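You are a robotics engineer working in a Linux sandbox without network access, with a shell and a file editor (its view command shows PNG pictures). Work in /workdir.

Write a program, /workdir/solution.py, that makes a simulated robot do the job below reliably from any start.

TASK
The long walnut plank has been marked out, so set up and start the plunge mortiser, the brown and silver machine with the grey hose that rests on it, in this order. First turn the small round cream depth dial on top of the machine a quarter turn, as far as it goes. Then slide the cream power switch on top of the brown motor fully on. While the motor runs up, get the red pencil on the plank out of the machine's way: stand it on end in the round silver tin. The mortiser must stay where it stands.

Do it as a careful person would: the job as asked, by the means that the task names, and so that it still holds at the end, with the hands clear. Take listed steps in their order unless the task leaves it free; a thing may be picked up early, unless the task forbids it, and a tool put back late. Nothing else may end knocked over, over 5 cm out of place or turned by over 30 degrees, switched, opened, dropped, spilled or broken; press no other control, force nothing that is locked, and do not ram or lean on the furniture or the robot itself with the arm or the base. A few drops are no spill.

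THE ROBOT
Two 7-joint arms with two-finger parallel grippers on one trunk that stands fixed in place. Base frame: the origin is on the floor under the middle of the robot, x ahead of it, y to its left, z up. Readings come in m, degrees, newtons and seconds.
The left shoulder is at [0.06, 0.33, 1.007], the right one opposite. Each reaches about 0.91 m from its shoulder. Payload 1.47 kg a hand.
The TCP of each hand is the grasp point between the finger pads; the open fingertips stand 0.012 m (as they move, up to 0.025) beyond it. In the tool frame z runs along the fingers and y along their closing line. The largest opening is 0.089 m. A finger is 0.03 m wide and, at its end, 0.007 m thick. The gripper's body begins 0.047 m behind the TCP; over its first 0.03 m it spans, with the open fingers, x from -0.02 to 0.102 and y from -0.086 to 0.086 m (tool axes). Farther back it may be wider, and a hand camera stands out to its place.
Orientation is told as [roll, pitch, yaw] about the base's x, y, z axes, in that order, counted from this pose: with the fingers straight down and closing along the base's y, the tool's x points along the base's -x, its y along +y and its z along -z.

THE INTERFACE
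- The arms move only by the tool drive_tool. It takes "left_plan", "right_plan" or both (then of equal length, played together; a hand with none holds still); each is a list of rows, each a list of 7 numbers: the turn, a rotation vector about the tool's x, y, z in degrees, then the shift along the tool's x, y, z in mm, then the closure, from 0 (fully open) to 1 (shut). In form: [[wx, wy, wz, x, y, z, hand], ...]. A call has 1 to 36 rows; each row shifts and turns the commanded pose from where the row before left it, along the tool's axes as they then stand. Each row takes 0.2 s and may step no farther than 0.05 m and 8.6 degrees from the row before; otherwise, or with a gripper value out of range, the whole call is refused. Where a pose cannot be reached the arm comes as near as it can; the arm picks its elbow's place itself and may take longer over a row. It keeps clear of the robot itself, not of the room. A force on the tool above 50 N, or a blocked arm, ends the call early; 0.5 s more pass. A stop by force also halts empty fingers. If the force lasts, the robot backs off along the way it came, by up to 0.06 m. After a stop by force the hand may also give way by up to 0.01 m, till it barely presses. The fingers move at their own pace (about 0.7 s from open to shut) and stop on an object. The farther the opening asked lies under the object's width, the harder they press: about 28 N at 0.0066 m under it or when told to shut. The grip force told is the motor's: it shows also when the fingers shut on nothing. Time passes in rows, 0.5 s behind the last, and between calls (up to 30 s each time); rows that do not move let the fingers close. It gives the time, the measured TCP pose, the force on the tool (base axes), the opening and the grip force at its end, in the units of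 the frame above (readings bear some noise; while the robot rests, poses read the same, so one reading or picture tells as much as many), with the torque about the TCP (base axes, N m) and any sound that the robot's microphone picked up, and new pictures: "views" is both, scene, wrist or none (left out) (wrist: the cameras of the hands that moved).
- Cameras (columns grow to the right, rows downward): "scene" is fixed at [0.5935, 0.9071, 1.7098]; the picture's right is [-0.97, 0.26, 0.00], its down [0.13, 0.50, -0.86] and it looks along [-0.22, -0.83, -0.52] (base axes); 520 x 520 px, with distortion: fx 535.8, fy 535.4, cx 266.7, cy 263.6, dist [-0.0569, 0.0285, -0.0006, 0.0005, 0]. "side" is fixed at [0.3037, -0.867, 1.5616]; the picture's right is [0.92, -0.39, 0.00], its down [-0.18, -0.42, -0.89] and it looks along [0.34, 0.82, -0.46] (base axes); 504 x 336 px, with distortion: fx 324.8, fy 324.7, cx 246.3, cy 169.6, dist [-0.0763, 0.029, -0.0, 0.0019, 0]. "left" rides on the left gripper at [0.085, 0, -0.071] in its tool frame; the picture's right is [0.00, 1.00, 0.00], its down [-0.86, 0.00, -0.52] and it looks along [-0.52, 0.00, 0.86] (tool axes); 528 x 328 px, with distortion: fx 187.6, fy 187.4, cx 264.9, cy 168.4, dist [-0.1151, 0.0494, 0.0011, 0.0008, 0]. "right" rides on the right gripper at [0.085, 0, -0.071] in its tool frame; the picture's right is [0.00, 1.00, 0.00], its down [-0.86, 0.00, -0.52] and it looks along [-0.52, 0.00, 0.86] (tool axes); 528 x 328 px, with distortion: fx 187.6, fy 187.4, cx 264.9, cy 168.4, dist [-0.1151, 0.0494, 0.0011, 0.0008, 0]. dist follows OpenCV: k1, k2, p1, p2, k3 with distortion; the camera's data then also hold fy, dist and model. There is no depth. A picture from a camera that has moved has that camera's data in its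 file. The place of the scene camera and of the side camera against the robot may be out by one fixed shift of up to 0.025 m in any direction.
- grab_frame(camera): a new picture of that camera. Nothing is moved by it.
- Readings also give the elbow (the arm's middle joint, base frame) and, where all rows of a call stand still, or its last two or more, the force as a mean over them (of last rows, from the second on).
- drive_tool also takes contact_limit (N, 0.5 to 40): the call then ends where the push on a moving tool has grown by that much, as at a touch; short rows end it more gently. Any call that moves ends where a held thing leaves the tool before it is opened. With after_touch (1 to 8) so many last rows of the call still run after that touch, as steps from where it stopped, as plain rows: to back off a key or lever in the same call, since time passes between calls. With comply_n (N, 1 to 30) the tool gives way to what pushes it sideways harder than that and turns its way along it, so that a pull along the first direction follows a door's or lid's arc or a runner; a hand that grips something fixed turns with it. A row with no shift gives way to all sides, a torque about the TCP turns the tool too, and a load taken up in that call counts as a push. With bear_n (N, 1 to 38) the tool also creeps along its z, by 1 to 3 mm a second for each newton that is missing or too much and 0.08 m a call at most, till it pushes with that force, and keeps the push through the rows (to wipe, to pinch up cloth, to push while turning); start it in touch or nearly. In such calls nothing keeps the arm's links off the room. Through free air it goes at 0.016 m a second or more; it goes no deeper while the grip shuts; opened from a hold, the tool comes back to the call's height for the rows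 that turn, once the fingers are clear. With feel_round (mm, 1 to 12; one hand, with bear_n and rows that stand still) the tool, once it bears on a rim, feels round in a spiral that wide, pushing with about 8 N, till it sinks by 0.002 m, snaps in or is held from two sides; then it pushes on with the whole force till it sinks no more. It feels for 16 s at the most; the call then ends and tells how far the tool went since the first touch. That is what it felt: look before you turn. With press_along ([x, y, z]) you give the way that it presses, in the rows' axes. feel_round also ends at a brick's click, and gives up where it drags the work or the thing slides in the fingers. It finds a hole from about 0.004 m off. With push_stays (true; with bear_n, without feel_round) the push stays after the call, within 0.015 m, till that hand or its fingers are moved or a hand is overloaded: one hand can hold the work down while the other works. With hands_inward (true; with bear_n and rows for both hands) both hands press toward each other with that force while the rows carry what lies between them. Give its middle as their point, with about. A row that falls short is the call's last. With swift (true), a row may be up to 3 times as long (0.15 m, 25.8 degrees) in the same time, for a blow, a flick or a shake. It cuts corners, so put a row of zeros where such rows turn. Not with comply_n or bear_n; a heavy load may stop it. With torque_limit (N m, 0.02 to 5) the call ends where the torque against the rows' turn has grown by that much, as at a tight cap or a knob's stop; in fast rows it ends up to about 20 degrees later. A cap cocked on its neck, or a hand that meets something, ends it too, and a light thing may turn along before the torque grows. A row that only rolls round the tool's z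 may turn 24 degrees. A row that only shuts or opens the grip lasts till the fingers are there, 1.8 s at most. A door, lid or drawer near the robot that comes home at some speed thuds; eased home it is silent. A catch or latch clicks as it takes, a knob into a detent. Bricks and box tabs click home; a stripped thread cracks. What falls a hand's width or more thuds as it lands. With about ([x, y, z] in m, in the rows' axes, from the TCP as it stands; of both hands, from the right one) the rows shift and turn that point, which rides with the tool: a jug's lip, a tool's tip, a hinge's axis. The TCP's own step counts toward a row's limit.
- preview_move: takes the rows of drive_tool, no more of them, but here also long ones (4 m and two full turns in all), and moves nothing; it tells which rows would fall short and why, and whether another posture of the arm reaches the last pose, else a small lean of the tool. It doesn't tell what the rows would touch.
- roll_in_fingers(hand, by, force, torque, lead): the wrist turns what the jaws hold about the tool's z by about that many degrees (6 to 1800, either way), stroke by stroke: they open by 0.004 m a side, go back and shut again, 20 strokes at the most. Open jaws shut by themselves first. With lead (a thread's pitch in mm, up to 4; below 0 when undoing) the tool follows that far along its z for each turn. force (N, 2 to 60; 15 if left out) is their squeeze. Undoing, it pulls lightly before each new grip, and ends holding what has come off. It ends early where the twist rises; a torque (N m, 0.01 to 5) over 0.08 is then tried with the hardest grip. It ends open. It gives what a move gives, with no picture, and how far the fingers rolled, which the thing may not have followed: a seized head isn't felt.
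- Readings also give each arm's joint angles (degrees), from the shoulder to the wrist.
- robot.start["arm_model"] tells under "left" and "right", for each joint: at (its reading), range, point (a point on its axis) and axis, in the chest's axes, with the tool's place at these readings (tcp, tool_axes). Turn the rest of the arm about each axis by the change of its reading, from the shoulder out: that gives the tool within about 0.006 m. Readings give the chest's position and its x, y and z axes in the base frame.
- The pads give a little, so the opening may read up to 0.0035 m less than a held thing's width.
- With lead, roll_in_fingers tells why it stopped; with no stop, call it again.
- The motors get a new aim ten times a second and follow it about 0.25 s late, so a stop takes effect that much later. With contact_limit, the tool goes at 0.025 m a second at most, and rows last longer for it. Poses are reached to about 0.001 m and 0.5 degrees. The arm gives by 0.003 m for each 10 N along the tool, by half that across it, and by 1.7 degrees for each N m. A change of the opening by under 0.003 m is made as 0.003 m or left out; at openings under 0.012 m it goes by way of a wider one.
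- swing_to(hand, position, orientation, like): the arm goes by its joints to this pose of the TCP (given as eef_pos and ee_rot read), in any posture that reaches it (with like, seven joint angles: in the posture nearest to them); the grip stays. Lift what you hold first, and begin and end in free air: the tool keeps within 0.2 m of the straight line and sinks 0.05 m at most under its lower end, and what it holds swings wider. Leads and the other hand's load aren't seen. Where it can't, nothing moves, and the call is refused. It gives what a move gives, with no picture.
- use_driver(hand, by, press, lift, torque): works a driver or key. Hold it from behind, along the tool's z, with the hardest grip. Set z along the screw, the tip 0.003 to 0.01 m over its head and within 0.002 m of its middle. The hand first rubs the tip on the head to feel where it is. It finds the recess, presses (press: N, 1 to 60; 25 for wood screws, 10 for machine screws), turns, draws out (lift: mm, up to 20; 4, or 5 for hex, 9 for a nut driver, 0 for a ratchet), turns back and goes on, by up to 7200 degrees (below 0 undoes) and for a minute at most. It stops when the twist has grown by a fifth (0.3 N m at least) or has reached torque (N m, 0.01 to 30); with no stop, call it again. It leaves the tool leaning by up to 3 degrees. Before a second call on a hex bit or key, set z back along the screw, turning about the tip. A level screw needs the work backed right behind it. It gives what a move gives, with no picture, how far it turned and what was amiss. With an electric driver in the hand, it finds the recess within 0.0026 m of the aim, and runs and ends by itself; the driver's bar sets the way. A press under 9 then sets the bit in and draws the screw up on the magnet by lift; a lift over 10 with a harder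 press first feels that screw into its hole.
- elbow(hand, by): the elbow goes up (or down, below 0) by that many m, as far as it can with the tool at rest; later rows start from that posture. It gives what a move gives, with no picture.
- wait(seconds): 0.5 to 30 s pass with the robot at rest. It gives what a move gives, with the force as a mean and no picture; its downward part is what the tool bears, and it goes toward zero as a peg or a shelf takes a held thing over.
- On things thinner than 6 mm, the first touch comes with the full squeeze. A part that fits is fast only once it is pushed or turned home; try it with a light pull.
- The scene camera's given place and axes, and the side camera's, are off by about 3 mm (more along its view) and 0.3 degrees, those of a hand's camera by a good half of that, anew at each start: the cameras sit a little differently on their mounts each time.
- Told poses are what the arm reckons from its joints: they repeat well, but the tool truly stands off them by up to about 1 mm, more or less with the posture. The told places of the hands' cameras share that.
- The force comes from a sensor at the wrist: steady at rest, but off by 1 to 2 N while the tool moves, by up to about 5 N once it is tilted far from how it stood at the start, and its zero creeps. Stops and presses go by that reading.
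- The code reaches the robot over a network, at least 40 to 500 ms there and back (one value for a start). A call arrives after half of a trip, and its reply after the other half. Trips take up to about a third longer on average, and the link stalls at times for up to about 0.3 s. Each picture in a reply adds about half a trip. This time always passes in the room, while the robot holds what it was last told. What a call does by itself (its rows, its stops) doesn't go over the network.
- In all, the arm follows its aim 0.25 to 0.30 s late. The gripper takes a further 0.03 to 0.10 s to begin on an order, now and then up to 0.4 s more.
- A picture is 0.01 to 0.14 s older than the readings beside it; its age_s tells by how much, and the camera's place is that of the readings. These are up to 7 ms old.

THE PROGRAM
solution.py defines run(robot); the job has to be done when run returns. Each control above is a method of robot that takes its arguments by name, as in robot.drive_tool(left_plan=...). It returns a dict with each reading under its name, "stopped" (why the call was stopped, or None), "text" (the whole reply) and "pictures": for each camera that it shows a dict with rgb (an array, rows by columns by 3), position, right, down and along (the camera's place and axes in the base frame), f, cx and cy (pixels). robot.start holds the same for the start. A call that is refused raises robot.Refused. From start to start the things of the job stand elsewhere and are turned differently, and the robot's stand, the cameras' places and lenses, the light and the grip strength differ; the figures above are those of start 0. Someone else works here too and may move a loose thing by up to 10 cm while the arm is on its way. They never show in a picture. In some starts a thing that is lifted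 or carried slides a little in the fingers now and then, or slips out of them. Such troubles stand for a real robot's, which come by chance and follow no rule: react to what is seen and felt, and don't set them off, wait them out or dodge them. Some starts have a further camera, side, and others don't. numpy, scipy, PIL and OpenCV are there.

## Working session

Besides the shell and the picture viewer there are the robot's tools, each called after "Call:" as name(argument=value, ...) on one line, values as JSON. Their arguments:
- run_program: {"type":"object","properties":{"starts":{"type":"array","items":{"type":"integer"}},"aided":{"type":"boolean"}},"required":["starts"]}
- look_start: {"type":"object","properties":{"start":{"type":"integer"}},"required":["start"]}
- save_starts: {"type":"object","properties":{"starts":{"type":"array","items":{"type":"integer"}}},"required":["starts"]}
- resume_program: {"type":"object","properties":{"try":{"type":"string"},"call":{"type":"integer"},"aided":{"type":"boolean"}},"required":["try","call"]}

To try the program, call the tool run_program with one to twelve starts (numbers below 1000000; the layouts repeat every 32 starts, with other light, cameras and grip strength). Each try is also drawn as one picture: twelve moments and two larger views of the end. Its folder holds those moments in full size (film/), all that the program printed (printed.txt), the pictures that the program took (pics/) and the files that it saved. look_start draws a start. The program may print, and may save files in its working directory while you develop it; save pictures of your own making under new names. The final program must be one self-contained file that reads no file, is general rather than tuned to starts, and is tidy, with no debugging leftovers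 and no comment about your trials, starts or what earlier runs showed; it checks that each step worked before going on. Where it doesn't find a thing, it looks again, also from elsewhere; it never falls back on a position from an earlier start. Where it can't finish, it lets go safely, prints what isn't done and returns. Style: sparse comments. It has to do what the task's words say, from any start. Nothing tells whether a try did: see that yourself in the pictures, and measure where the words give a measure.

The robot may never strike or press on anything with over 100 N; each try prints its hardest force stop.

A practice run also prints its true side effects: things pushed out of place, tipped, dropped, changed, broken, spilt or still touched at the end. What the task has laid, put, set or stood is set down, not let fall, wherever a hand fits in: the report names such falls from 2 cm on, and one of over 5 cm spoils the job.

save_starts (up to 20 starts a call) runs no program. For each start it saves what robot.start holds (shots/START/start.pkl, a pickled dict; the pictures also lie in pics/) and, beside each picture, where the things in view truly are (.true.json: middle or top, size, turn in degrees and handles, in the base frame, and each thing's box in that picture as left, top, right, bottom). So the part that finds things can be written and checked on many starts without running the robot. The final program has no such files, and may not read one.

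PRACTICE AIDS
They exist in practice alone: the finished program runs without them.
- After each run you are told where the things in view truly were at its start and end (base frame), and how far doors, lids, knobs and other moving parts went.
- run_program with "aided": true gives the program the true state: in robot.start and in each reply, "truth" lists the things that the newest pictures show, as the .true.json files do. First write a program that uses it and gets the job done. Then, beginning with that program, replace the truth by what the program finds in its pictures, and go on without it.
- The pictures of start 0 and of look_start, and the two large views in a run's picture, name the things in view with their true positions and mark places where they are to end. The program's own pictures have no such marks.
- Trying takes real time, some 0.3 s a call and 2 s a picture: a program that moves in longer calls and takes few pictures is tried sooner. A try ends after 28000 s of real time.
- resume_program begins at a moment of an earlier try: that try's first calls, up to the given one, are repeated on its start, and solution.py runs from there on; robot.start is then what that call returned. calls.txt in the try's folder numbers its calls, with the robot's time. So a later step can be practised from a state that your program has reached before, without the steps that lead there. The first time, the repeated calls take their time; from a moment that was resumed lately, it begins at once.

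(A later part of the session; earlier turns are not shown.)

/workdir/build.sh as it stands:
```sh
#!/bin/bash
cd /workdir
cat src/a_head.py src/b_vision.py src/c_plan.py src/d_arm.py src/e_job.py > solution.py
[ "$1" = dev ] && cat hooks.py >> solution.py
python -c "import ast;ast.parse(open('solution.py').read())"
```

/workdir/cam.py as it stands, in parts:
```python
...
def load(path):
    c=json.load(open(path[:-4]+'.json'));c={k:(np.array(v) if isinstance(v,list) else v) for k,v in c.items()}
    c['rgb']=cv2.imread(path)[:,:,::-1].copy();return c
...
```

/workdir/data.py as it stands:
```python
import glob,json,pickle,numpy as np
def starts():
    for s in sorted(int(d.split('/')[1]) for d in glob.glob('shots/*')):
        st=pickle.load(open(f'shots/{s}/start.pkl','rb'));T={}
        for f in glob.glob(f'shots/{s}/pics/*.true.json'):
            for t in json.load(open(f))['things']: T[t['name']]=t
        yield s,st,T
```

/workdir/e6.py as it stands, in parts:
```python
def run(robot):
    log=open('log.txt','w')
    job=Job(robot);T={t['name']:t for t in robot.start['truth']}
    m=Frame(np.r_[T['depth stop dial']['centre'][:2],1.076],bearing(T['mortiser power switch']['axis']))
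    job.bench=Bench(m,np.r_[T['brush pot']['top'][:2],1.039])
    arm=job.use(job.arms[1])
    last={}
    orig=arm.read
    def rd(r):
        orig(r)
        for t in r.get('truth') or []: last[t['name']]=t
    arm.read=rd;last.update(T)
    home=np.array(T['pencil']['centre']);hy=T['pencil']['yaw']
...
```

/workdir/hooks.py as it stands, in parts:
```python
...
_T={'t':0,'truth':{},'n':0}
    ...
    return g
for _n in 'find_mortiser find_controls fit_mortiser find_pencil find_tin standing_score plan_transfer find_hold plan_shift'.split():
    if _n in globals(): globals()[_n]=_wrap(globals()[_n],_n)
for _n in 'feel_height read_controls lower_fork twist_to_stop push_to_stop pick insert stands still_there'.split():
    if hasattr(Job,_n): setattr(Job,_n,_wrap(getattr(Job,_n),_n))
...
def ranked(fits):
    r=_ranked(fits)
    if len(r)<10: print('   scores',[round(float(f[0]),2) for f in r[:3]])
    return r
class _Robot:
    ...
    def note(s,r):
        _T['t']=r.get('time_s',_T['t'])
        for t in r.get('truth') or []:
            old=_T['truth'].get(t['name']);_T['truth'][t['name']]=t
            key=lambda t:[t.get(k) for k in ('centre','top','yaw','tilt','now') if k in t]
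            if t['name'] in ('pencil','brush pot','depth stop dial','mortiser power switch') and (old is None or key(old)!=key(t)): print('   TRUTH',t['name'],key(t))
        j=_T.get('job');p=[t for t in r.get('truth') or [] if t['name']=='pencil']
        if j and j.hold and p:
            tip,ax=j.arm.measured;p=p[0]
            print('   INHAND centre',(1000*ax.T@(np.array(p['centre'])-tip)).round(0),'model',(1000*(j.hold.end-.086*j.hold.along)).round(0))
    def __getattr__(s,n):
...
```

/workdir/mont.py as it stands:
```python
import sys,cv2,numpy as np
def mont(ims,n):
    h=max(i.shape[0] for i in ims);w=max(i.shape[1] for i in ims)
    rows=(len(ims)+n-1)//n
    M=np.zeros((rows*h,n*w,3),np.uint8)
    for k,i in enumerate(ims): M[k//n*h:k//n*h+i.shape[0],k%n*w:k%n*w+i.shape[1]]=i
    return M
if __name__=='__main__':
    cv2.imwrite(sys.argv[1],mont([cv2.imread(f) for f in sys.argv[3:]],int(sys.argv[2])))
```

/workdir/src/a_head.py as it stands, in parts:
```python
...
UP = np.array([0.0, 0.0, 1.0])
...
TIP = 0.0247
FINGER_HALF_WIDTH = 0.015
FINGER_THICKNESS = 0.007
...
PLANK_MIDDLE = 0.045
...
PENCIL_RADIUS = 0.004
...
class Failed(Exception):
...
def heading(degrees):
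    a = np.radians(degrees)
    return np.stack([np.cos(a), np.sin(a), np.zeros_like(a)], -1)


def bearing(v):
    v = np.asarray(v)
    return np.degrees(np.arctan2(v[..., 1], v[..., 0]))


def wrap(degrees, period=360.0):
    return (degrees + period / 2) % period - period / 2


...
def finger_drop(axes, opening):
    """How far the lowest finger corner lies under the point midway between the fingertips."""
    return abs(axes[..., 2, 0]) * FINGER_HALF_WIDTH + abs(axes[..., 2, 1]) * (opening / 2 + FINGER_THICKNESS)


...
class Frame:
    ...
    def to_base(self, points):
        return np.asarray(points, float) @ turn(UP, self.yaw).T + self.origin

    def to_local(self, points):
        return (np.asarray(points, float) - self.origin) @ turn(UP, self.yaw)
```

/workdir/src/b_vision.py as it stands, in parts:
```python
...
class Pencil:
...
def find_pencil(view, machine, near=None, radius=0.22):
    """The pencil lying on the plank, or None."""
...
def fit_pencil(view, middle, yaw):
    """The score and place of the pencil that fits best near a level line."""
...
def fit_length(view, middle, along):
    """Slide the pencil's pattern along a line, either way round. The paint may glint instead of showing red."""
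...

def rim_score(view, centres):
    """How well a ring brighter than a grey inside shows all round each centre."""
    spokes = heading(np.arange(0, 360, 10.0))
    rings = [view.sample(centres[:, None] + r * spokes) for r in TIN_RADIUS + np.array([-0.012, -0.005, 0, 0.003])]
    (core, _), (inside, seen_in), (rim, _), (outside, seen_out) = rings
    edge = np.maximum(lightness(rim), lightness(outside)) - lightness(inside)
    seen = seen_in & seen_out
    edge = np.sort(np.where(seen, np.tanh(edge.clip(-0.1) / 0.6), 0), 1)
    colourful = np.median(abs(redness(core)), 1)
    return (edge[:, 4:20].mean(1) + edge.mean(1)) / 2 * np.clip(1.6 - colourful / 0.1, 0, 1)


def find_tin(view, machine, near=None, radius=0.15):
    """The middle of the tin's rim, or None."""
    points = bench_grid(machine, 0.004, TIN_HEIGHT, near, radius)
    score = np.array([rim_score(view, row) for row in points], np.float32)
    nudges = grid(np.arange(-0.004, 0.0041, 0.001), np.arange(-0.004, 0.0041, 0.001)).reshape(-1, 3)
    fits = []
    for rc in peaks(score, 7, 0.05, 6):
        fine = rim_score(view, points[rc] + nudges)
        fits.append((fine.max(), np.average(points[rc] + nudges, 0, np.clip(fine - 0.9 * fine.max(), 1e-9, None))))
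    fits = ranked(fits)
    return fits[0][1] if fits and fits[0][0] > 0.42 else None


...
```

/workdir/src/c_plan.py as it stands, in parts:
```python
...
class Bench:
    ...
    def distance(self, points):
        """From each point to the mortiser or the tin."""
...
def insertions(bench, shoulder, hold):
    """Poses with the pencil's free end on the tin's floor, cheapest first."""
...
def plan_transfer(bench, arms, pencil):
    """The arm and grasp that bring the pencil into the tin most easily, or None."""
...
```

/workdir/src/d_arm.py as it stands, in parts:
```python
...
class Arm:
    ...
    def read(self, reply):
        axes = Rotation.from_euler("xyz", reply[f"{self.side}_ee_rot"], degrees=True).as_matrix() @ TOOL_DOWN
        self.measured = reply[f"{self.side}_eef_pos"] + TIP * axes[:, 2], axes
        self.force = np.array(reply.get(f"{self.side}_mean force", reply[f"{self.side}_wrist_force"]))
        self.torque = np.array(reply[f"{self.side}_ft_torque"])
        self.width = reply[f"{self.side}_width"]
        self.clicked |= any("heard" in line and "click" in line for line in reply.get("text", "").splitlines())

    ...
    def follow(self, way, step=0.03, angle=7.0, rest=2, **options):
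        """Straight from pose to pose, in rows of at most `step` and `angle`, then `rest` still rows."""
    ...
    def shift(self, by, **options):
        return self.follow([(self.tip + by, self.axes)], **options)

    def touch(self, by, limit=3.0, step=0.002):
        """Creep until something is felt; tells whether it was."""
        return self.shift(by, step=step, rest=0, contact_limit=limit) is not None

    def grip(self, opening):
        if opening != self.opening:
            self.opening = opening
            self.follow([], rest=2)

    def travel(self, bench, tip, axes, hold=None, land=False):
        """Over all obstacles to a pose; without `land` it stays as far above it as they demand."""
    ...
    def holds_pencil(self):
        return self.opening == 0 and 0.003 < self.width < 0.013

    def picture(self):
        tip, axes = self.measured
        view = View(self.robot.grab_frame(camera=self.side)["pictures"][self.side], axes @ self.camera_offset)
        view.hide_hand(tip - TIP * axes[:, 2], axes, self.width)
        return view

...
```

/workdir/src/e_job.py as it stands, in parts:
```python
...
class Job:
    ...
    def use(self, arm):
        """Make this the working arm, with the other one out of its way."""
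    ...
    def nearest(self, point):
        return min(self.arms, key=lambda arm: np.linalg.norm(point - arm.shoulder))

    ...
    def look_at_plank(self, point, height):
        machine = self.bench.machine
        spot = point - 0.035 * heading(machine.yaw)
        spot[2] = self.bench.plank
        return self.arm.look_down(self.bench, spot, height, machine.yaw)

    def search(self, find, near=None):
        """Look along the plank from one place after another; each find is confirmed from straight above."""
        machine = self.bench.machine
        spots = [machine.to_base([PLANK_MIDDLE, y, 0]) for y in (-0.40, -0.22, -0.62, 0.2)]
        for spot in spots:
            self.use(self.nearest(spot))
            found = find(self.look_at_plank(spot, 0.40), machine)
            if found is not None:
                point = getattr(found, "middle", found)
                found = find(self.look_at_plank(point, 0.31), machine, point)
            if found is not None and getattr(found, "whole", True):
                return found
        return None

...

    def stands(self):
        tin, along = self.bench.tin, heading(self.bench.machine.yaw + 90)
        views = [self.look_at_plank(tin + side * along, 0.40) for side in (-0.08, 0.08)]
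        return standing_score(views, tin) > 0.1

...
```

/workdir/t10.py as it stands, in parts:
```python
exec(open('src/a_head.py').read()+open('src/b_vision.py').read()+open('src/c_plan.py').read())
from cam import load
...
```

```bash
cd /workdir && cat > tmc.py <<'EOF'
import sys,time,collections
src=open('src/a_head.py').read()+open('src/b_vision.py').read()+open('src/c_plan.py').read()
for a,b in zip(sys.argv[1::2],sys.argv[2::2]):
    assert a in src,a
    src=src.replace(a,b)
exec(src)
from data import starts
from types import SimpleNamespace as N
from multiprocessing import Pool
arms=[N(side='left',shoulder=np.array([.06,.33,1.007])),N(side='right',shoulder=np.array([.06,-.33,1.007]))]
jobs=[]
rng=np.random.default_rng(0)
for s,st,T in starts():
    if s>31: break
    m=Frame(np.r_[T['depth stop dial']['centre'][:2],1.076],bearing(T['mortiser power switch']['axis']))
    b=Bench(m,np.r_[T['brush pot']['top'][:2],1.039]);c=np.array(T['pencil']['centre']);al=heading(T['pencil']['yaw'])
    jobs.append((s,0,b,Pencil(c,al)));n=0
    while n<8:
        q=c+rng.uniform(.04,.1)*heading(rng.uniform(0,360));pts=q+np.linspace(-.086,.086,9)[:,None]*al
        if b.distance(pts).min()>.012 and abs(m.to_local(q)[0]-.045)<.075: n+=1;jobs.append((s,n,b,Pencil(q,al)))
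def f(j):
    s,n,b,p=j;r=plan_transfer(b,arms,p)
    if r is None: return s,n,None,b.machine.to_local(p.middle)[:2].round(2),b.distance(p.middle+np.linspace(-.086,.086,9)[:,None]*p.along).min().round(3)
    a,g=r;i=insertions(b,a.shoulder,g.hold)[0]
    sw=wrap(bearing(g.axes@g.hold.along)-bearing(p.along),180)
    return s,n,(round(g.cost,1),round(i.cost,1),a.side[0],[float(k) for k in g.kind],round(float(np.degrees(np.arcsin(g.axes[2,1])))),round(float(sw))),b.machine.to_local(p.middle)[:2].round(2),0
R=Pool(4).map(f,jobs)
print('n',len(R),'none',sum(r[2] is None for r in R),'cost>10',sum(r[2] is not None and r[2][0]>10 for r in R),'side',sum(r[2] is not None and r[2][4]!=0 for r in R),'swivel',collections.Counter(abs(r[2][5]) for r in R if r[2]))
for r in R:
    if r[2] is None or (r[1]==0 and r[2][0]>4): print(*r)
EOF
nproc; time python tmc.py; time python tmc.py "(0, 4, -4, 8, -8)" "(0,)"
```

```text
2
n 279 none 5 cost>10 4 side 58 swivel Counter({0: 184, 12: 82, 24: 8})
4 0 (np.float64(11.4), np.float64(0.3), 'r', [0.052, 29.0, 180.0], -8, -24) [ 0.09 -0.21] 0
12 0 (np.float64(5.4), np.float64(0.4), 'l', [0.052, 35.0, 180.0], 0, -12) [ 0.02 -0.38] 0
18 4 None [ 0.1  -0.11] 0.029
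23 0 (np.float64(4.4), np.float64(2.3), 'r', [0.04, 8.0, 180.0], 4, 0) [ 0.02 -0.15] 0
23 6 None [ 0.06 -0.13] 0.023
27 0 (np.float64(5.6), np.float64(0.3), 'r', [0.052, 35.0, 180.0], 0, -12) [ 0.09 -0.2 ] 0
28 3 None [ 0.1 -0.1] 0.019
28 4 None [-0.02 -0.11] 0.015
28 8 None [ 0.05 -0.12] 0.032
30 0 (np.float64(4.7), np.float64(0.7), 'r', [0.052, 22.0, 180.0], 4, 12) [ 0.05 -0.16] 0
n 279 none 11 cost>10 12 side 0 swivel Counter({0: 165, 12: 86, 24: 17})
0 3 None [ 0.11 -0.4 ] 0.128
4 0 None [ 0.09 -0.21] 0.043
6 6 None [ 0.04 -0.14] 0.013
12 0 (np.float64(5.4), np.float64(0.4), 'l', [0.052, 35.0, 180.0], 0, -12) [ 0.02 -0.38] 0
18 2 None [ 0.05 -0.12] 0.033
18 4 None [ 0.1  -0.11] 0.029
19 1 None [ 0.07 -0.45] 0.013
23 0 (np.float64(4.8), np.float64(2.0), 'r', [0.052, 8.0, 180.0], 0, -12) [ 0.02 -0.15] 0
23 6 None [ 0.06 -0.13] 0.023
23 7 None [ 0.11 -0.13] 0.033
27 0 (np.float64(5.6), np.float64(0.3), 'r', [0.052, 35.0, 180.0], 0, -12) [ 0.09 -0.2 ] 0
28 0 (np.float64(4.2), np.float64(1.3), 'l', [0.052, 22.0, 180.0], 0, 12) [ 0.01 -0.14] 0
28 3 None [ 0.1 -0.1] 0.019
28 4 None [-0.02 -0.11] 0.015
28 8 None [ 0.05 -0.12] 0.032
30 0 (np.float64(5.1), np.float64(0.7), 'r', [0.052, 22.0, 180.0], 0, 12) [ 0.05 -0.16] 0
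real	0m9.564s
user	0m16.653s
sys	0m1.336s

real	0m4.025s
user	0m7.485s
sys	0m0.069s
```

```bash
cd /workdir && python - <<'EOF'
s=open('src/e_job.py').read()
a=s.index('    def search(self');b=s.index('    def stands(self')
new='''    def survey(self):
        """Look along the plank from one place after another; gives the pencil and notes the tin."""
        machine, pencil, tin = self.bench.machine, None, None
        for y in (-0.36, -0.22, -0.52, -0.68, 0.25):
            spot = machine.to_base([PLANK_MIDDLE, y, 0])
            self.use(self.nearest(spot))
            views = [self.look_at_plank(spot, 0.40)]
            glimpse = None if pencil else find_pencil(views[0], machine)
            if glimpse:
                views.append(self.look_at_plank(glimpse.middle, 0.31))
                pencil = confirm_pencil(views[1], glimpse, 0.04)
            for view in views:
                tin = find_tin(view, machine) if tin is None else tin
            if pencil and tin is not None:
                break
        if tin is None:
            raise Failed("the tin was not found")
        self.bench.tin = tin
        return pencil

    def stow_pencil(self):
        for _ in range(6):
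            pencil = self.survey()
            if pencil is None:
                raise Failed("the pencil was not found")
            plan = plan_transfer(self.bench, self.arms, pencil)
            if plan is None:
                raise Failed("no arm can take the pencil to the tin")
            arm, grasp = plan
            self.use(arm)
            if self.pick(pencil, grasp) and self.insert() and self.stands():
                return
            self.hold = None
        raise Failed("the pencil did not stay in the hand or the tin")

    def pick(self, pencil, grasp):
        arm = self.arm
        arm.grip(PICK_OPENING)
        arm.travel(self.bench, grasp.tip + 0.04 * UP, grasp.axes)
        seen = confirm_pencil(arm.picture(), pencil, 0.02)
        if seen is None:
            return False
        across = np.cross(UP, pencil.along)
        tip = grasp.tip + across * (across @ (seen.middle - pencil.middle + seen.along * (
            (grasp.tip - pencil.middle) @ seen.along)))
        arm.follow([(tip + 0.02 * UP, grasp.axes), (tip + 0.012 * UP, grasp.axes)], step=0.012)
        felt = arm.touch(-0.022 * UP, 2.5)
        if not felt or arm.tip[2] > tip[2] + 0.006 or confirm_pencil(arm.picture(), seen, 0.02) is None:
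            arm.shift(0.02 * UP)
            return False
        sink = finger_drop(grasp.axes, arm.opening) - finger_drop(grasp.axes, 2 * PENCIL_RADIUS) + 0.0007
        arm.opening = 0.0
        arm.shift(-sink * UP, step=0.0005)
        arm.follow([], rest=2)
        arm.tip = arm.measured[0]
        if not arm.holds_pencil():
            arm.grip(0.02)
            return False
        self.hold = grasp.hold
        arm.shift(0.015 * UP, step=0.005)
        return arm.holds_pencil()

    def insert(self):
        arm = self.arm
        way_in = insertions(self.bench, arm.shoulder, self.hold)[0]
        arm.travel(self.bench, way_in.tip - 0.11 * way_in.down, way_in.axes, self.hold, land=True)
        if not arm.holds_pencil():
            return False
        arm.picture()
        arm.touch(0.09 * way_in.down, 3.0, 0.005)
        arm.touch(0.04 * way_in.down, 2.5)
        arm.picture()
        arm.grip(0.024)
        self.hold = None
        arm.shift(-0.07 * arm.axes[:, 2], step=0.01)
        return True

'''
s=s[:a]+new+s[b:]
open('src/e_job.py','w').write(s)
v=open('src/b_vision.py').read()
v=v.replace('''def rim_score''','''def confirm_pencil(view, pencil, slack):
    """The pencil as this picture shows it, if that is within `slack` of where it is expected; else None."""
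    score, seen = fit_pencil(view, pencil.middle, bearing(pencil.along))
    return seen if score > 0.08 and np.linalg.norm(seen.middle - pencil.middle) < slack else None


def rim_score''')
v=v.replace("fits[0][0] > 0.42","fits[0][0] > 0.58")
open('src/b_vision.py','w').write(v)
h=open('src/a_head.py').read()
h=h.replace("FINGER_HALF_WIDTH =","PICK_OPENING = 0.032\nFINGER_HALF_WIDTH =")
open('src/a_head.py','w').write(h)
k=open('hooks.py').read()
k=k.replace("_T={","_LOG=open('log.txt','w');_print=print\ndef print(*a):\n    _print(*a,file=_LOG,flush=True)\n    if str(a[0]).startswith(('Not','END')): _print(*a)\n_T={")
k=k.replace("find_hold plan_shift","find_hold plan_shift confirm_pencil").replace("still_there","still_there survey")
k=k.replace("for _n in 'feel_height","_fl=fit_length\ndef fit_length(*a):\n    r=_fl(*a);_T['fl']=r[0];return r\n_cp=confirm_pencil\ndef confirm_pencil(v,p,s):\n    r=_cp(v,p,s);print('   confirm score',round(_T['fl'],2),None if r is None else (1000*Frame(p.middle,bearing(p.along)).to_local(r.middle)).round(1));return r\nfor _n in 'feel_height")
k=k.replace("    if len(r)<10: print(","    if 2<len(r)<10: print(")
open('hooks.py','w').write(k)
EOF
./build.sh dev && python -c "import solution"; rm -f log.txt
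```

```text
(no output)
```

Call:
run_program(starts=[1,5,12,23,27,28,30,10], aided=true)

```text
start 1: the program ran to its end; ended at 185 s after 77 calls; force stops 0; side effects: none; picture: runs/015_start1/film.png
truly, at the start (base frame, m): depth stop dial middle [0.68, 0.185, 1.067], turned to 0.0 degrees (shut 0.0, open 90.0); mortiser power switch middle [0.634, 0.185, 1.065], slid to 0.0 (shut 0.0, open 0.014); pencil middle [0.688, -0.079, 0.953], turned 99.0 degrees; brush pot top [0.674, -0.429, 0.953], turned -175.0 degrees; steel machine stand middle [-0.302, 1.579, 0.925], turned 0.0 degrees; mortiser grip middle [0.589, 0.185, 1.012], slid to -0.0 (shut 0.0, open 0.044)
truly, at the end (base frame, m): depth stop dial middle [0.68, 0.185, 1.067], turned to 90.0 degrees (shut 0.0, open 90.0); mortiser power switch middle [0.648, 0.185, 1.065], slid to 0.014 (shut 0.0, open 0.014); pencil middle [0.688, -0.437, 1.03], turned 144.0 degrees; brush pot top [0.674, -0.429, 0.953], turned -175.0 degrees; steel machine stand middle [-0.302, 1.579, 0.925], turned 0.0 degrees; brush tin middle [0.674, -0.429, 0.994], turned -175.0 degrees; mortiser grip middle [0.589, 0.185, 1.012], slid to -0.0 (shut 0.0, open 0.044); mortiser cord middle [0.552, 0.416, 0.902]; dust hose middle [0.799, 0.462, 1.496]
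truly, parts that move: depth stop dial turns from 0 (shut) to 90 (open) degrees: 0 at the start, 0 to 90 on the way, 90 at the end; mortiser power switch slides from 0 (shut) to 14 (open) mm: 0 at the start, 0 to 14 on the way, 14 at the end; mortiser grip slides from 0 (shut) to 44 (open) mm: -0 at the start, -0 to -0 on the way, -0 at the end; fence lock lever turns from 0 (shut) to 70 (open) degrees: 0 at the start, 0 to 0 on the way, 0 at the end; mortiser fence turns from 0 (shut) to 45 (open) degrees: -0 at the start, -0 to -0 on the way, -0 at the end; small clamp jaw slides from -30 (shut) to 90 (open) mm: -0 at the start, -0 to -0 on the way, -0 at the end
END t 184.6 calls 77

start 5: the program ran to its end; ended at 163 s after 74 calls; force stops 0; side effects: none; picture: runs/015_start5/film.png
truly, at the start (base frame, m): depth stop dial middle [0.73, 0.235, 1.067], turned to 0.0 degrees (shut 0.0, open 90.0); mortiser power switch middle [0.684, 0.235, 1.065], slid to 0.0 (shut 0.0, open 0.014); pencil middle [0.743, 0.052, 0.953], turned -135.0 degrees; brush pot top [0.846, -0.079, 0.953], turned -163.0 degrees; steel machine stand middle [-0.252, 1.629, 0.925], turned 0.0 degrees
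truly, at the end (base frame, m): depth stop dial middle [0.73, 0.235, 1.067], turned to 90.0 degrees (shut 0.0, open 90.0); mortiser power switch middle [0.698, 0.235, 1.065], slid to 0.014 (shut 0.0, open 0.014); pencil middle [0.838, -0.063, 1.03], turned 116.0 degrees; brush pot top [0.846, -0.079, 0.953], turned -163.0 degrees; steel machine stand middle [-0.252, 1.629, 0.925], turned 0.0 degrees; mortiser grip middle [0.639, 0.235, 1.012], slid to -0.0 (shut 0.0, open 0.044)
truly, parts that move: depth stop dial turns from 0 (shut) to 90 (open) degrees: 0 at the start, 0 to 90 on the way, 90 at the end; mortiser power switch slides from 0 (shut) to 14 (open) mm: 0 at the start, 0 to 14 on the way, 14 at the end; mortiser grip slides from 0 (shut) to 44 (open) mm: -0 at the start, -0 to -0 on the way, -0 at the end; fence lock lever turns from 0 (shut) to 70 (open) degrees: 0 at the start, 0 to 0 on the way, 0 at the end; mortiser fence turns from 0 (shut) to 45 (open) degrees: -0 at the start, -0 to -0 on the way, -0 at the end; small clamp jaw slides from -30 (shut) to 90 (open) mm: -0 at the start, -0 to -0 on the way, -0 at the end
END t 163.1 calls 74

start 12: the program ran to its end; ended at 182 s after 79 calls; force stops 0; side effects: none; picture: runs/015_start12/film.png
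truly, at the start (base frame, m): depth stop dial middle [0.63, 0.135, 1.067], turned to 0.0 degrees (shut 0.0, open 90.0); mortiser power switch middle [0.584, 0.135, 1.065], slid to 0.0 (shut 0.0, open 0.014); pencil middle [0.652, -0.245, 0.953], turned 7.0 degrees; brush pot top [0.73, -0.14, 0.953], turned -27.0 degrees; steel machine stand middle [-0.352, 1.529, 0.925], turned 0.0 degrees
truly, at the end (base frame, m): depth stop dial middle [0.63, 0.135, 1.067], turned to 89.9 degrees (shut 0.0, open 90.0); mortiser power switch middle [0.598, 0.135, 1.065], slid to 0.014 (shut 0.0, open 0.014); pencil middle [0.717, -0.121, 1.037], turned -50.0 degrees; brush pot top [0.73, -0.14, 0.953], turned -27.0 degrees; steel machine stand middle [-0.352, 1.529, 0.925], turned 0.0 degrees; dust hose middle [0.749, 0.412, 1.496]; mortiser cord middle [0.502, 0.366, 0.902]; mortiser grip middle [0.539, 0.135, 1.012], slid to -0.0 (shut 0.0, open 0.044); mortiser plug middle [0.77, 0.448, 1.56], turned 0.0 degrees
truly, parts that move: depth stop dial turns from 0 (shut) to 90 (open) degrees: 0 at the start, 0 to 90 on the way, 89.9 at the end; mortiser power switch slides from 0 (shut) to 14 (open) mm: 0 at the start, 0 to 14 on the way, 14 at the end; mortiser grip slides from 0 (shut) to 44 (open) mm: -0 at the start, -0 to -0 on the way, -0 at the end; fence lock lever turns from 0 (shut) to 70 (open) degrees: 0 at the start, 0 to 0 on the way, 0 at the end; mortiser fence turns from 0 (shut) to 45 (open) degrees: -0 at the start, -0 to -0 on the way, -0 at the end; small clamp jaw slides from -30 (shut) to 90 (open) mm: -0 at the start, -0 to -0 on the way, -0 at the end; small clamp release slides from 0 (shut) to 4 (open) mm: -0 at the start, -0 to -0 on the way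, -0 at the end; small clamp trigger turns from 0 (shut) to 13 (open) degrees: -0 at the start, -0 to -0 on the way, -0 at the end
END t 181.9 calls 79

start 23: the program ran to its end; ended at 170 s after 77 calls; force stops 0; side effects: none; picture: runs/015_start23/film.png
truly, at the start (base frame, m): depth stop dial middle [0.68, 0.135, 1.067], turned to 0.0 degrees (shut 0.0, open 90.0); mortiser power switch middle [0.634, 0.135, 1.065], slid to 0.0 (shut 0.0, open 0.014); pencil middle [0.7, -0.012, 0.953], turned 170.0 degrees; brush pot top [0.738, -0.154, 0.953], turned 108.0 degrees; steel machine stand middle [-0.302, 1.529, 0.925], turned 0.0 degrees; mortiser grip middle [0.589, 0.135, 1.012], slid to -0.0 (shut 0.0, open 0.044)
truly, at the end (base frame, m): depth stop dial middle [0.68, 0.135, 1.067], turned to 90.0 degrees (shut 0.0, open 90.0); mortiser power switch middle [0.648, 0.135, 1.065], slid to 0.014 (shut 0.0, open 0.014); pencil middle [0.755, -0.16, 1.03], turned -19.0 degrees; brush pot top [0.738, -0.154, 0.953], turned 108.0 degrees; steel machine stand middle [-0.302, 1.529, 0.925], turned 0.0 degrees; dust hose middle [0.799, 0.412, 1.496]; mortiser cord middle [0.552, 0.366, 0.902]
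truly, parts that move: depth stop dial turns from 0 (shut) to 90 (open) degrees: 0 at the start, 0 to 90 on the way, 90 at the end; mortiser power switch slides from 0 (shut) to 14 (open) mm: 0 at the start, 0 to 14 on the way, 14 at the end; mortiser grip slides from 0 (shut) to 44 (open) mm: -0 at the start, -0 to -0 on the way, -0 at the end; fence lock lever turns from 0 (shut) to 70 (open) degrees: 0 at the start, 0 to 0 on the way, 0 at the end; mortiser fence turns from 0 (shut) to 45 (open) degrees: -0 at the start, -0 to -0 on the way, -0 at the end; small clamp jaw slides from -30 (shut) to 90 (open) mm: -0 at the start, -0 to -0 on the way, -0 at the end; small clamp trigger turns from 0 (shut) to 13 (open) degrees: -0 at the start, -0 to -0 on the way, -0 at the end
END t 170.1 calls 77

start 27: the program ran to its end; ended at 270 s after 122 calls; force stops 0; side effects: none; picture: runs/015_start27/film.png
truly, at the start (base frame, m): depth stop dial middle [0.73, 0.235, 1.067], turned to 0.0 degrees (shut 0.0, open 90.0); mortiser power switch middle [0.684, 0.235, 1.065], slid to 0.0 (shut 0.0, open 0.014); pencil middle [0.82, 0.037, 0.953], turned 68.0 degrees; brush pot top [0.731, -0.36, 0.953], turned -67.0 degrees; steel machine stand middle [-0.252, 1.629, 0.925], turned 0.0 degrees
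truly, at the end (base frame, m): depth stop dial middle [0.73, 0.235, 1.067], turned to 90.0 degrees (shut 0.0, open 90.0); mortiser power switch middle [0.698, 0.235, 1.065], slid to 0.014 (shut 0.0, open 0.014); pencil middle [0.822, 0.011, 0.953], turned 60.0 degrees; brush pot top [0.731, -0.36, 0.953], turned -67.0 degrees; steel machine stand middle [-0.252, 1.629, 0.925], turned 0.0 degrees; mortiser grip middle [0.639, 0.235, 1.012], slid to -0.0 (shut 0.0, open 0.044)
truly, parts that move: depth stop dial turns from 0 (shut) to 90 (open) degrees: 0 at the start, 0 to 90 on the way, 90 at the end; mortiser power switch slides from 0 (shut) to 14 (open) mm: 0 at the start, 0 to 14 on the way, 14 at the end; mortiser grip slides from 0 (shut) to 44 (open) mm: -0 at the start, -0 to -0 on the way, -0 at the end; fence lock lever turns from 0 (shut) to 70 (open) degrees: 0 at the start, 0 to 0 on the way, 0 at the end; mortiser fence turns from 0 (shut) to 45 (open) degrees: -0 at the start, -0 to -0 on the way, -0 at the end; small clamp jaw slides from -30 (shut) to 90 (open) mm: -0 at the start, -0 to -0 on the way, -0 at the end
Not done: standing the pencil in the tin (the pencil did not stay in the hand or the tin).
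END t 269.8 calls 122

start 28: the program ran to its end; ended at 204 s after 79 calls; force stops 0; side effects: none; picture: runs/015_start28/film.png
truly, at the start (base frame, m): depth stop dial middle [0.68, 0.135, 1.067], turned to 0.0 degrees (shut 0.0, open 90.0); mortiser power switch middle [0.634, 0.135, 1.065], slid to 0.0 (shut 0.0, open 0.014); pencil middle [0.693, -0.008, 0.953], turned -175.0 degrees; brush pot top [0.692, -0.265, 0.953], turned 105.0 degrees; steel machine stand middle [-0.302, 1.529, 0.925], turned 0.0 degrees; mortiser grip middle [0.589, 0.135, 1.012], slid to -0.0 (shut 0.0, open 0.044)
truly, at the end (base frame, m): depth stop dial middle [0.68, 0.135, 1.067], turned to 90.0 degrees (shut 0.0, open 90.0); mortiser power switch middle [0.648, 0.135, 1.065], slid to 0.014 (shut 0.0, open 0.014); pencil middle [0.709, -0.26, 1.03], turned 23.0 degrees; brush pot top [0.692, -0.265, 0.953], turned 106.0 degrees; steel machine stand middle [-0.302, 1.529, 0.925], turned 0.0 degrees; dust hose middle [0.799, 0.412, 1.496]; mortiser cord middle [0.552, 0.366, 0.902]
truly, parts that move: depth stop dial turns from 0 (shut) to 90 (open) degrees: 0 at the start, 0 to 90 on the way, 90 at the end; mortiser power switch slides from 0 (shut) to 14 (open) mm: 0 at the start, 0 to 14 on the way, 14 at the end; mortiser grip slides from 0 (shut) to 44 (open) mm: -0 at the start, -0 to -0 on the way, -0 at the end; fence lock lever turns from 0 (shut) to 70 (open) degrees: 0 at the start, 0 to 0 on the way, 0 at the end; mortiser fence turns from 0 (shut) to 45 (open) degrees: -0 at the start, -0 to -0 on the way, -0 at the end; small clamp trigger turns from 0 (shut) to 13 (open) degrees: -0 at the start, -0 to -0 on the way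, -0 at the end; small clamp jaw slides from -30 (shut) to 90 (open) mm: -0 at the start, -0 to -0 on the way, -0 at the end; small clamp release slides from 0 (shut) to 4 (open) mm: -0 at the start, -0 to -0 on the way, -0 at the end
END t 203.3 calls 79

start 30: the program ran to its end; ended at 174 s after 76 calls; force stops 0; side effects: none; picture: runs/015_start30/film.png
truly, at the start (base frame, m): depth stop dial middle [0.68, 0.185, 1.067], turned to 0.0 degrees (shut 0.0, open 90.0); mortiser power switch middle [0.634, 0.185, 1.065], slid to 0.0 (shut 0.0, open 0.014); pencil middle [0.734, 0.024, 0.953], turned -20.0 degrees; brush pot top [0.733, -0.067, 0.953], turned -178.0 degrees; steel machine stand middle [-0.302, 1.579, 0.925], turned 0.0 degrees; mortiser grip middle [0.589, 0.185, 1.012], slid to -0.0 (shut 0.0, open 0.044)
truly, at the end (base frame, m): depth stop dial middle [0.68, 0.185, 1.067], turned to 90.0 degrees (shut 0.0, open 90.0); mortiser power switch middle [0.648, 0.185, 1.065], slid to 0.014 (shut 0.0, open 0.014); pencil middle [0.746, -0.056, 1.029], turned -142.0 degrees; brush pot top [0.733, -0.067, 0.953], turned -178.0 degrees; steel machine stand middle [-0.302, 1.579, 0.925], turned 0.0 degrees; mortiser grip middle [0.589, 0.185, 1.012], slid to -0.0 (shut 0.0, open 0.044); dust hose middle [0.799, 0.462, 1.496]; mortiser cord middle [0.552, 0.416, 0.902]
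truly, parts that move: depth stop dial turns from 0 (shut) to 90 (open) degrees: 0 at the start, 0 to 90 on the way, 90 at the end; mortiser power switch slides from 0 (shut) to 14 (open) mm: 0 at the start, 0 to 14 on the way, 14 at the end; mortiser grip slides from 0 (shut) to 44 (open) mm: -0 at the start, -0 to -0 on the way, -0 at the end; fence lock lever turns from 0 (shut) to 70 (open) degrees: 0 at the start, 0 to 0 on the way, 0 at the end; mortiser fence turns from 0 (shut) to 45 (open) degrees: -0 at the start, -0 to -0 on the way, -0 at the end; small clamp jaw slides from -30 (shut) to 90 (open) mm: -0 at the start, -0 to -0 on the way, -0 at the end; small clamp trigger turns from 0 (shut) to 13 (open) degrees: -0 at the start, -0 to -0 on the way, -0 at the end
END t 173.8 calls 76

start 10: the program ran to its end; ended at 200 s after 98 calls; force stops 0; side effects: none; picture: runs/015_start10/film.png
truly, at the start (base frame, m): depth stop dial middle [0.753, -0.138, 1.067], turned to 0.0 degrees (shut 0.0, open 90.0); mortiser power switch middle [0.721, -0.105, 1.065], slid to 0.0 (shut 0.0, open 0.014); pencil middle [0.407, -0.512, 0.953], turned 140.0 degrees; brush pot top [0.379, -0.667, 0.953], turned 127.0 degrees; steel machine stand middle [1.044, 1.543, 0.925], turned -45.0 degrees
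truly, at the end (base frame, m): depth stop dial middle [0.753, -0.138, 1.067], turned to 90.0 degrees (shut 0.0, open 90.0); mortiser power switch middle [0.73, -0.115, 1.065], slid to 0.014 (shut 0.0, open 0.014); pencil middle [0.361, -0.664, 1.03], turned 14.0 degrees; brush pot top [0.379, -0.667, 0.953], turned 127.0 degrees; steel machine stand middle [1.044, 1.543, 0.925], turned -45.0 degrees; brush tin middle [0.379, -0.667, 0.994], turned 127.0 degrees
truly, parts that move: depth stop dial turns from 0 (shut) to 90 (open) degrees: 0 at the start, 0 to 90 on the way, 90 at the end; mortiser power switch slides from 0 (shut) to 14 (open) mm: 0 at the start, 0 to 14 on the way, 14 at the end; fence lock lever turns from 0 (shut) to 70 (open) degrees: 0 at the start, 0 to 0 on the way, 0 at the end; mortiser grip slides from 0 (shut) to 44 (open) mm: -0 at the start, -0 to -0 on the way, -0 at the end; mortiser fence turns from 0 (shut) to 45 (open) degrees: -0 at the start, -0 to -0 on the way, -0 at the end; small clamp trigger turns from 0 (shut) to 13 (open) degrees: -0 at the start, -0 to -0 on the way, -0 at the end; small clamp jaw slides from -30 (shut) to 90 (open) mm: -0 at the start, -0 to -0 on the way, -0 at the end
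END t 199.5 calls 98
```

```bash
cd /workdir && cat > pl.sh <<'EOF'
#!/bin/bash
# pencil part of a log, short
sed -n '/push_to_stop/,$p' runs/$1/log.txt | grep -v -E 'scores|find_controls|read_controls|confirm_pencil' | sed -e 's/stopped in row/STOP/; s/ hand): the force on the tool changed.*//' | cut -c1-${2:-150}
EOF
chmod +x pl.sh; ./pl.sh 015_start27 | sed -n '/plan_tr/,$p' | head -36; for s in 1 5 12 23 28 30 10; do echo == $s; ./pl.sh 015_start$s | grep -E 'INHAND|pick|confirm|stand|TRUTH brush' | uniq | tr '\n' ';' | sed 's/   //g; s/INHAND centre//g; s/model \[[^]]*\]//2g'; echo; done
```

```text
112 plan_transfer -> (right,G<5.616 [0.7998, -0.0087, 0.9591] R H<[-0.1104, 0.0, 0.0829] [-0.8192, -0.0, 0.5736]> (0.052,35,180)>)
  #52 114 drive r 2 p[0.7435, 0.0385, 1.1636] q[26, 42, 15, 42, -32, 61, 42] F[0.08, -0.27, 0.1] Tz0.04 w0.0317  
  #53 120 drive r 29 p[0.7917, -0.0188, 1.0259] q[12, 52, 15, 43, 11, 57, 138] F[0.13, -0.09, 0.24] Tz0.02 w0.0317  
   confirm score 0.34 [-0.  -2.8  0. ]
  #55 122 drive r 6 p[0.7934, -0.02, 0.9922] q[10, 53, 18, 49, 9, 52, 137] F[0.2, -0.06, 0.01] Tz0.02 w0.0317  
  #56 125 drive r 11 p[0.7934, -0.0197, 0.9783] q[9, 53, 18, 51, 9, 50, 136] F[-0.5, -0.2, 0.9] Tz0.0 w0.0317 STOP 10 (right
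   confirm score 0.07 None
  #58 126 drive r 3 p[0.7934, -0.0194, 0.9983] q[10, 54, 18, 46, 9, 54, 138] F[-0.05, -0.2, 0.37] Tz0.03 w0.0317  
126 pick -> False
  #59 133 drive r 30 p[0.7041, -0.1245, 1.2464] q[12, 31, 20, 40, -24, 82, 25] F[0.11, -0.38, 0.35] Tz0.06 w0.0317  
  #60 134 drive r 2 p[0.7041, -0.1245, 1.2464] q[12, 31, 20, 40, -24, 82, 25] F[0.13, -0.4, 0.35] Tz0.06 w0.0889  
134 find_pencil -> P<[0.8191, 0.0398, 0.9545] [0.3751, 0.927, 0.0]>
  #62 138 drive r 13 p[0.7448, 0.0389, 1.1618] q[26, 43, 16, 41, -33, 62, 43] F[0.23, -0.08, 0.36] Tz0.08 w0.0889  
   confirm score 0.31 [-0.  -0.1  0. ]
138 find_tin -> [0.7304, -0.3538, 1.0405]
138 survey -> P<[0.8192, 0.0398, 0.9545] [0.3717, 0.9284, 0.0]>
138 plan_transfer -> (right,G<5.621 [0.7999, -0.0085, 0.9591] R H<[-0.1104, 0.0, 0.0829] [-0.8192, 0.0, 0.5736]> (0.052,35,180)>)
  #64 140 drive r 2 p[0.7447, 0.0389, 1.1619] q[26, 43, 16, 41, -33, 62, 43] F[0.18, -0.47, 0.42] Tz0.1 w0.0317  
  #65 146 drive r 29 p[0.7924, -0.0203, 1.0247] q[10, 53, 19, 42, 6, 57, 140] F[0.08, -0.09, 0.21] Tz0.0 w0.0317  
   confirm score 0.33 [-0.  -2.9  0. ]
  #67 148 drive r 6 p[0.7949, -0.0211, 0.9908] q[9, 54, 19, 47, 7, 53, 138] F[0.08, -0.15, 0.14] Tz0.03 w0.0317  
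  #68 151 drive r 11 p[0.7946, -0.0211, 0.9785] q[9, 54, 19, 50, 8, 51, 137] F[-0.3, -0.3, 0.9] Tz-0.01 w0.0317 STOP 10 (right
   TRUTH mortiser power switch [[0.698, 0.235, 1.065], 0.014]
   confirm score 0.09 None
  #70 152 drive r 3 p[0.795, -0.0212, 0.9981] q[10, 54, 18, 45, 7, 55, 139] F[-0.01, -0.19, 0.34] Tz0.0 w0.0317  
152 pick -> False
  #71 159 drive r 30 p[0.7032, -0.124, 1.2466] q[11, 30, 22, 41, -25, 81, 25] F[0.01, -0.56, 0.32] Tz0.07 w0.0317  
  #72 160 drive r 2 p[0.7032, -0.124, 1.2466] q[11, 30, 22, 41, -25, 81, 25] F[0.09, -0.52, 0.39] Tz0.07 w0.0889  
160 find_pencil -> P<[0.8195, 0.0405, 0.9545] [0.3754, 0.9268, 0.0]>
  #74 164 drive r 13 p[0.7447, 0.0396, 1.1614] q[26, 43, 17, 41, -34, 62, 43] F[0.16, -0.25, 0.47] Tz0.07 w0.0889  
   confirm score 0.31 [-1.  0.  0.]
164 find_tin -> [0.7306, -0.3539, 1.0405]
164 survey -> P<[0.8191, 0.0396, 0.9545] [0.3713, 0.9285, 0.0]>
164 plan_transfer -> (right,G<5.611 [0.7998, -0.0087, 0.9591] R H<[-0.1104, -0.0, 0.0829] [-0.8192, -0.0, 0.5736]> (0.052,35,180)>)
  #76 166 drive r 2 p[0.7447, 0.0396, 1.1614] q[26, 43, 17, 41, -34, 62, 43] F[-0.03, -0.52, 0.37] Tz0.08 w0.0323  
  #77 173 drive r 29 p[0.7916, -0.02, 1.0246] q[9, 53, 21, 43, 5, 57, 140] F[-0.11, -0.07, 0.17] Tz-0.01 w0.0323  
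== 1
confirm score 0.27 [ 1.1.1 -0. ];confirm score 0.34 [ 1. -2. -0.];confirm score 0.27 [ 3.  -0.1 -0. ]; [-41.  -1.  26.] model [-44.0.  28.];150 pick -> True; [-40.  -0.  27.] ; [-39.  -0.  26.] ; [-40.  -0.  26.] ; [-38.4.  43.] ;180 standing_score -> 0.347;180 stands -> True;
== 5
confirm score 0.3 [-2.  -1.3 -0. ];confirm score 0.32 [-1.0.7 -0. ];confirm score 0.25 [ 4.1.1 -0. ]; [-45.4.  21.] model [-48.0.  21.];129 pick -> True; [-46.3.  20.] ; [-46.3.  21.] ; [-45.2.  21.] ; [-46.  -2.  23.] ;156 standing_score -> 0.3281;156 stands -> True;
== 12
confirm score 0.31 [ 1.  -0.7 -0. ];confirm score 0.29 [ 6.0.1 -0. ];confirm score 0.15 [ 1.  -1.2 -0. ]; [-43.  -2.  35.] model [-40.  -0.  34.];146 pick -> True; [-41.  -0.  35.] ; [-42.  -0.  36.] ; [-41.  -0.  36.] ; [-42.0.  35.] ; [-43.  -5.  34.] ;174 standing_score -> 0.1184;174 stands -> True;
== 23
confirm score 0.17 [-2.2.5  0. ];confirm score 0.23 [ 0.3.7 -0. ];confirm score 0.24 [-2.  -0.9  0. ]; [-37.0.  11.] model [-39.0.  10.];133 pick -> True; [-37.1.  11.] ; [-37.1.  12.] ; [-37.2.  11.] ; [-37.1.  11.] ; [-41.  -1.  24.] ;164 standing_score -> 0.3348;164 stands -> True;
== 28
confirm score 0.22 [-2.  -0.5  0. ];confirm score 0.21 [-4.  -1.9  0. ];confirm score 0.23 [13.0.4  0. ]; [-55.0.  15.] model [-50.0.  13.];162 pick -> True; [-55.1.  16.] ; [-54.1.  16.] ; [-54.1.  15.] ; [-58. -11.  30.] ;195 standing_score -> 0.2456;195 stands -> True;
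== 30
confirm score 0.33 [-22. 0.1  -0. ];confirm score 0.25 [3.  1.5 0. ];confirm score 0.27 [-2.0.4 -0. ]; [-50.  -5.  23.] model [-48.  -0.  21.];138 pick -> True; [-49.  -2.  24.] ; [-50.  -1.  23.] ; [-55.1.  35.] ;167 standing_score -> 0.3149;167 stands -> True;
== 10
confirm score 0.2 [ 0.  -1.9 -0. ];confirm score 0.3 [-4.  -0.1  0. ];confirm score 0.0 None;120 pick -> False;confirm score 0.21 [-1.  -0.2 -0. ];confirm score 0.33 [-3.  -1.6 -0. ];confirm score 0.12 None;143 pick -> False;confirm score 0.21 [-2.  -0.1 -0. ];confirm score 0.34 [-3.  -1.3 -0. ];confirm score 0.12 [-3.  1. -0.]; [-39.  -6.  34.] model [-40.  -0.  34.];170 pick -> True; [-39.  -3.  34.] ; [-40.  -4.  34.] ; [-40.1.  34.] ;196 standing_score -> 0.2863;196 stands -> True;
```

```bash
cd /workdir && cat > low.py <<'EOF'
import sys,glob,json
for d in sys.argv[1:]:
    for f in sorted(glob.glob(f'runs/{d}/pics/*_right.json')+glob.glob(f'runs/{d}/pics/*_left.json')):
        if json.load(open(f))['position'][2]<1.075: print(f[:-5]+'.png')
EOF
python low.py 015_start27 015_start10 015_start12 015_start28; python mont.py v/m.png 3 $(python low.py 015_start27 | head -3) $(python low.py 015_start10 | head -4)  $(python low.py 015_start12 015_start28 | sed -n '2p;4p')
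```

```text
runs/015_start27/pics/072_right.png
runs/015_start27/pics/075_right.png
runs/015_start27/pics/086_right.png
runs/015_start27/pics/090_right.png
runs/015_start27/pics/101_right.png
runs/015_start27/pics/104_right.png
runs/015_start27/pics/115_right.png
runs/015_start27/pics/118_right.png
runs/015_start27/pics/129_right.png
runs/015_start27/pics/132_right.png
runs/015_start27/pics/145_right.png
runs/015_start27/pics/148_right.png
runs/015_start10/pics/072_right.png
runs/015_start10/pics/076_right.png
runs/015_start10/pics/090_right.png
runs/015_start10/pics/104_right.png
runs/015_start12/pics/081_left.png
runs/015_start12/pics/084_left.png
runs/015_start28/pics/084_left.png
```

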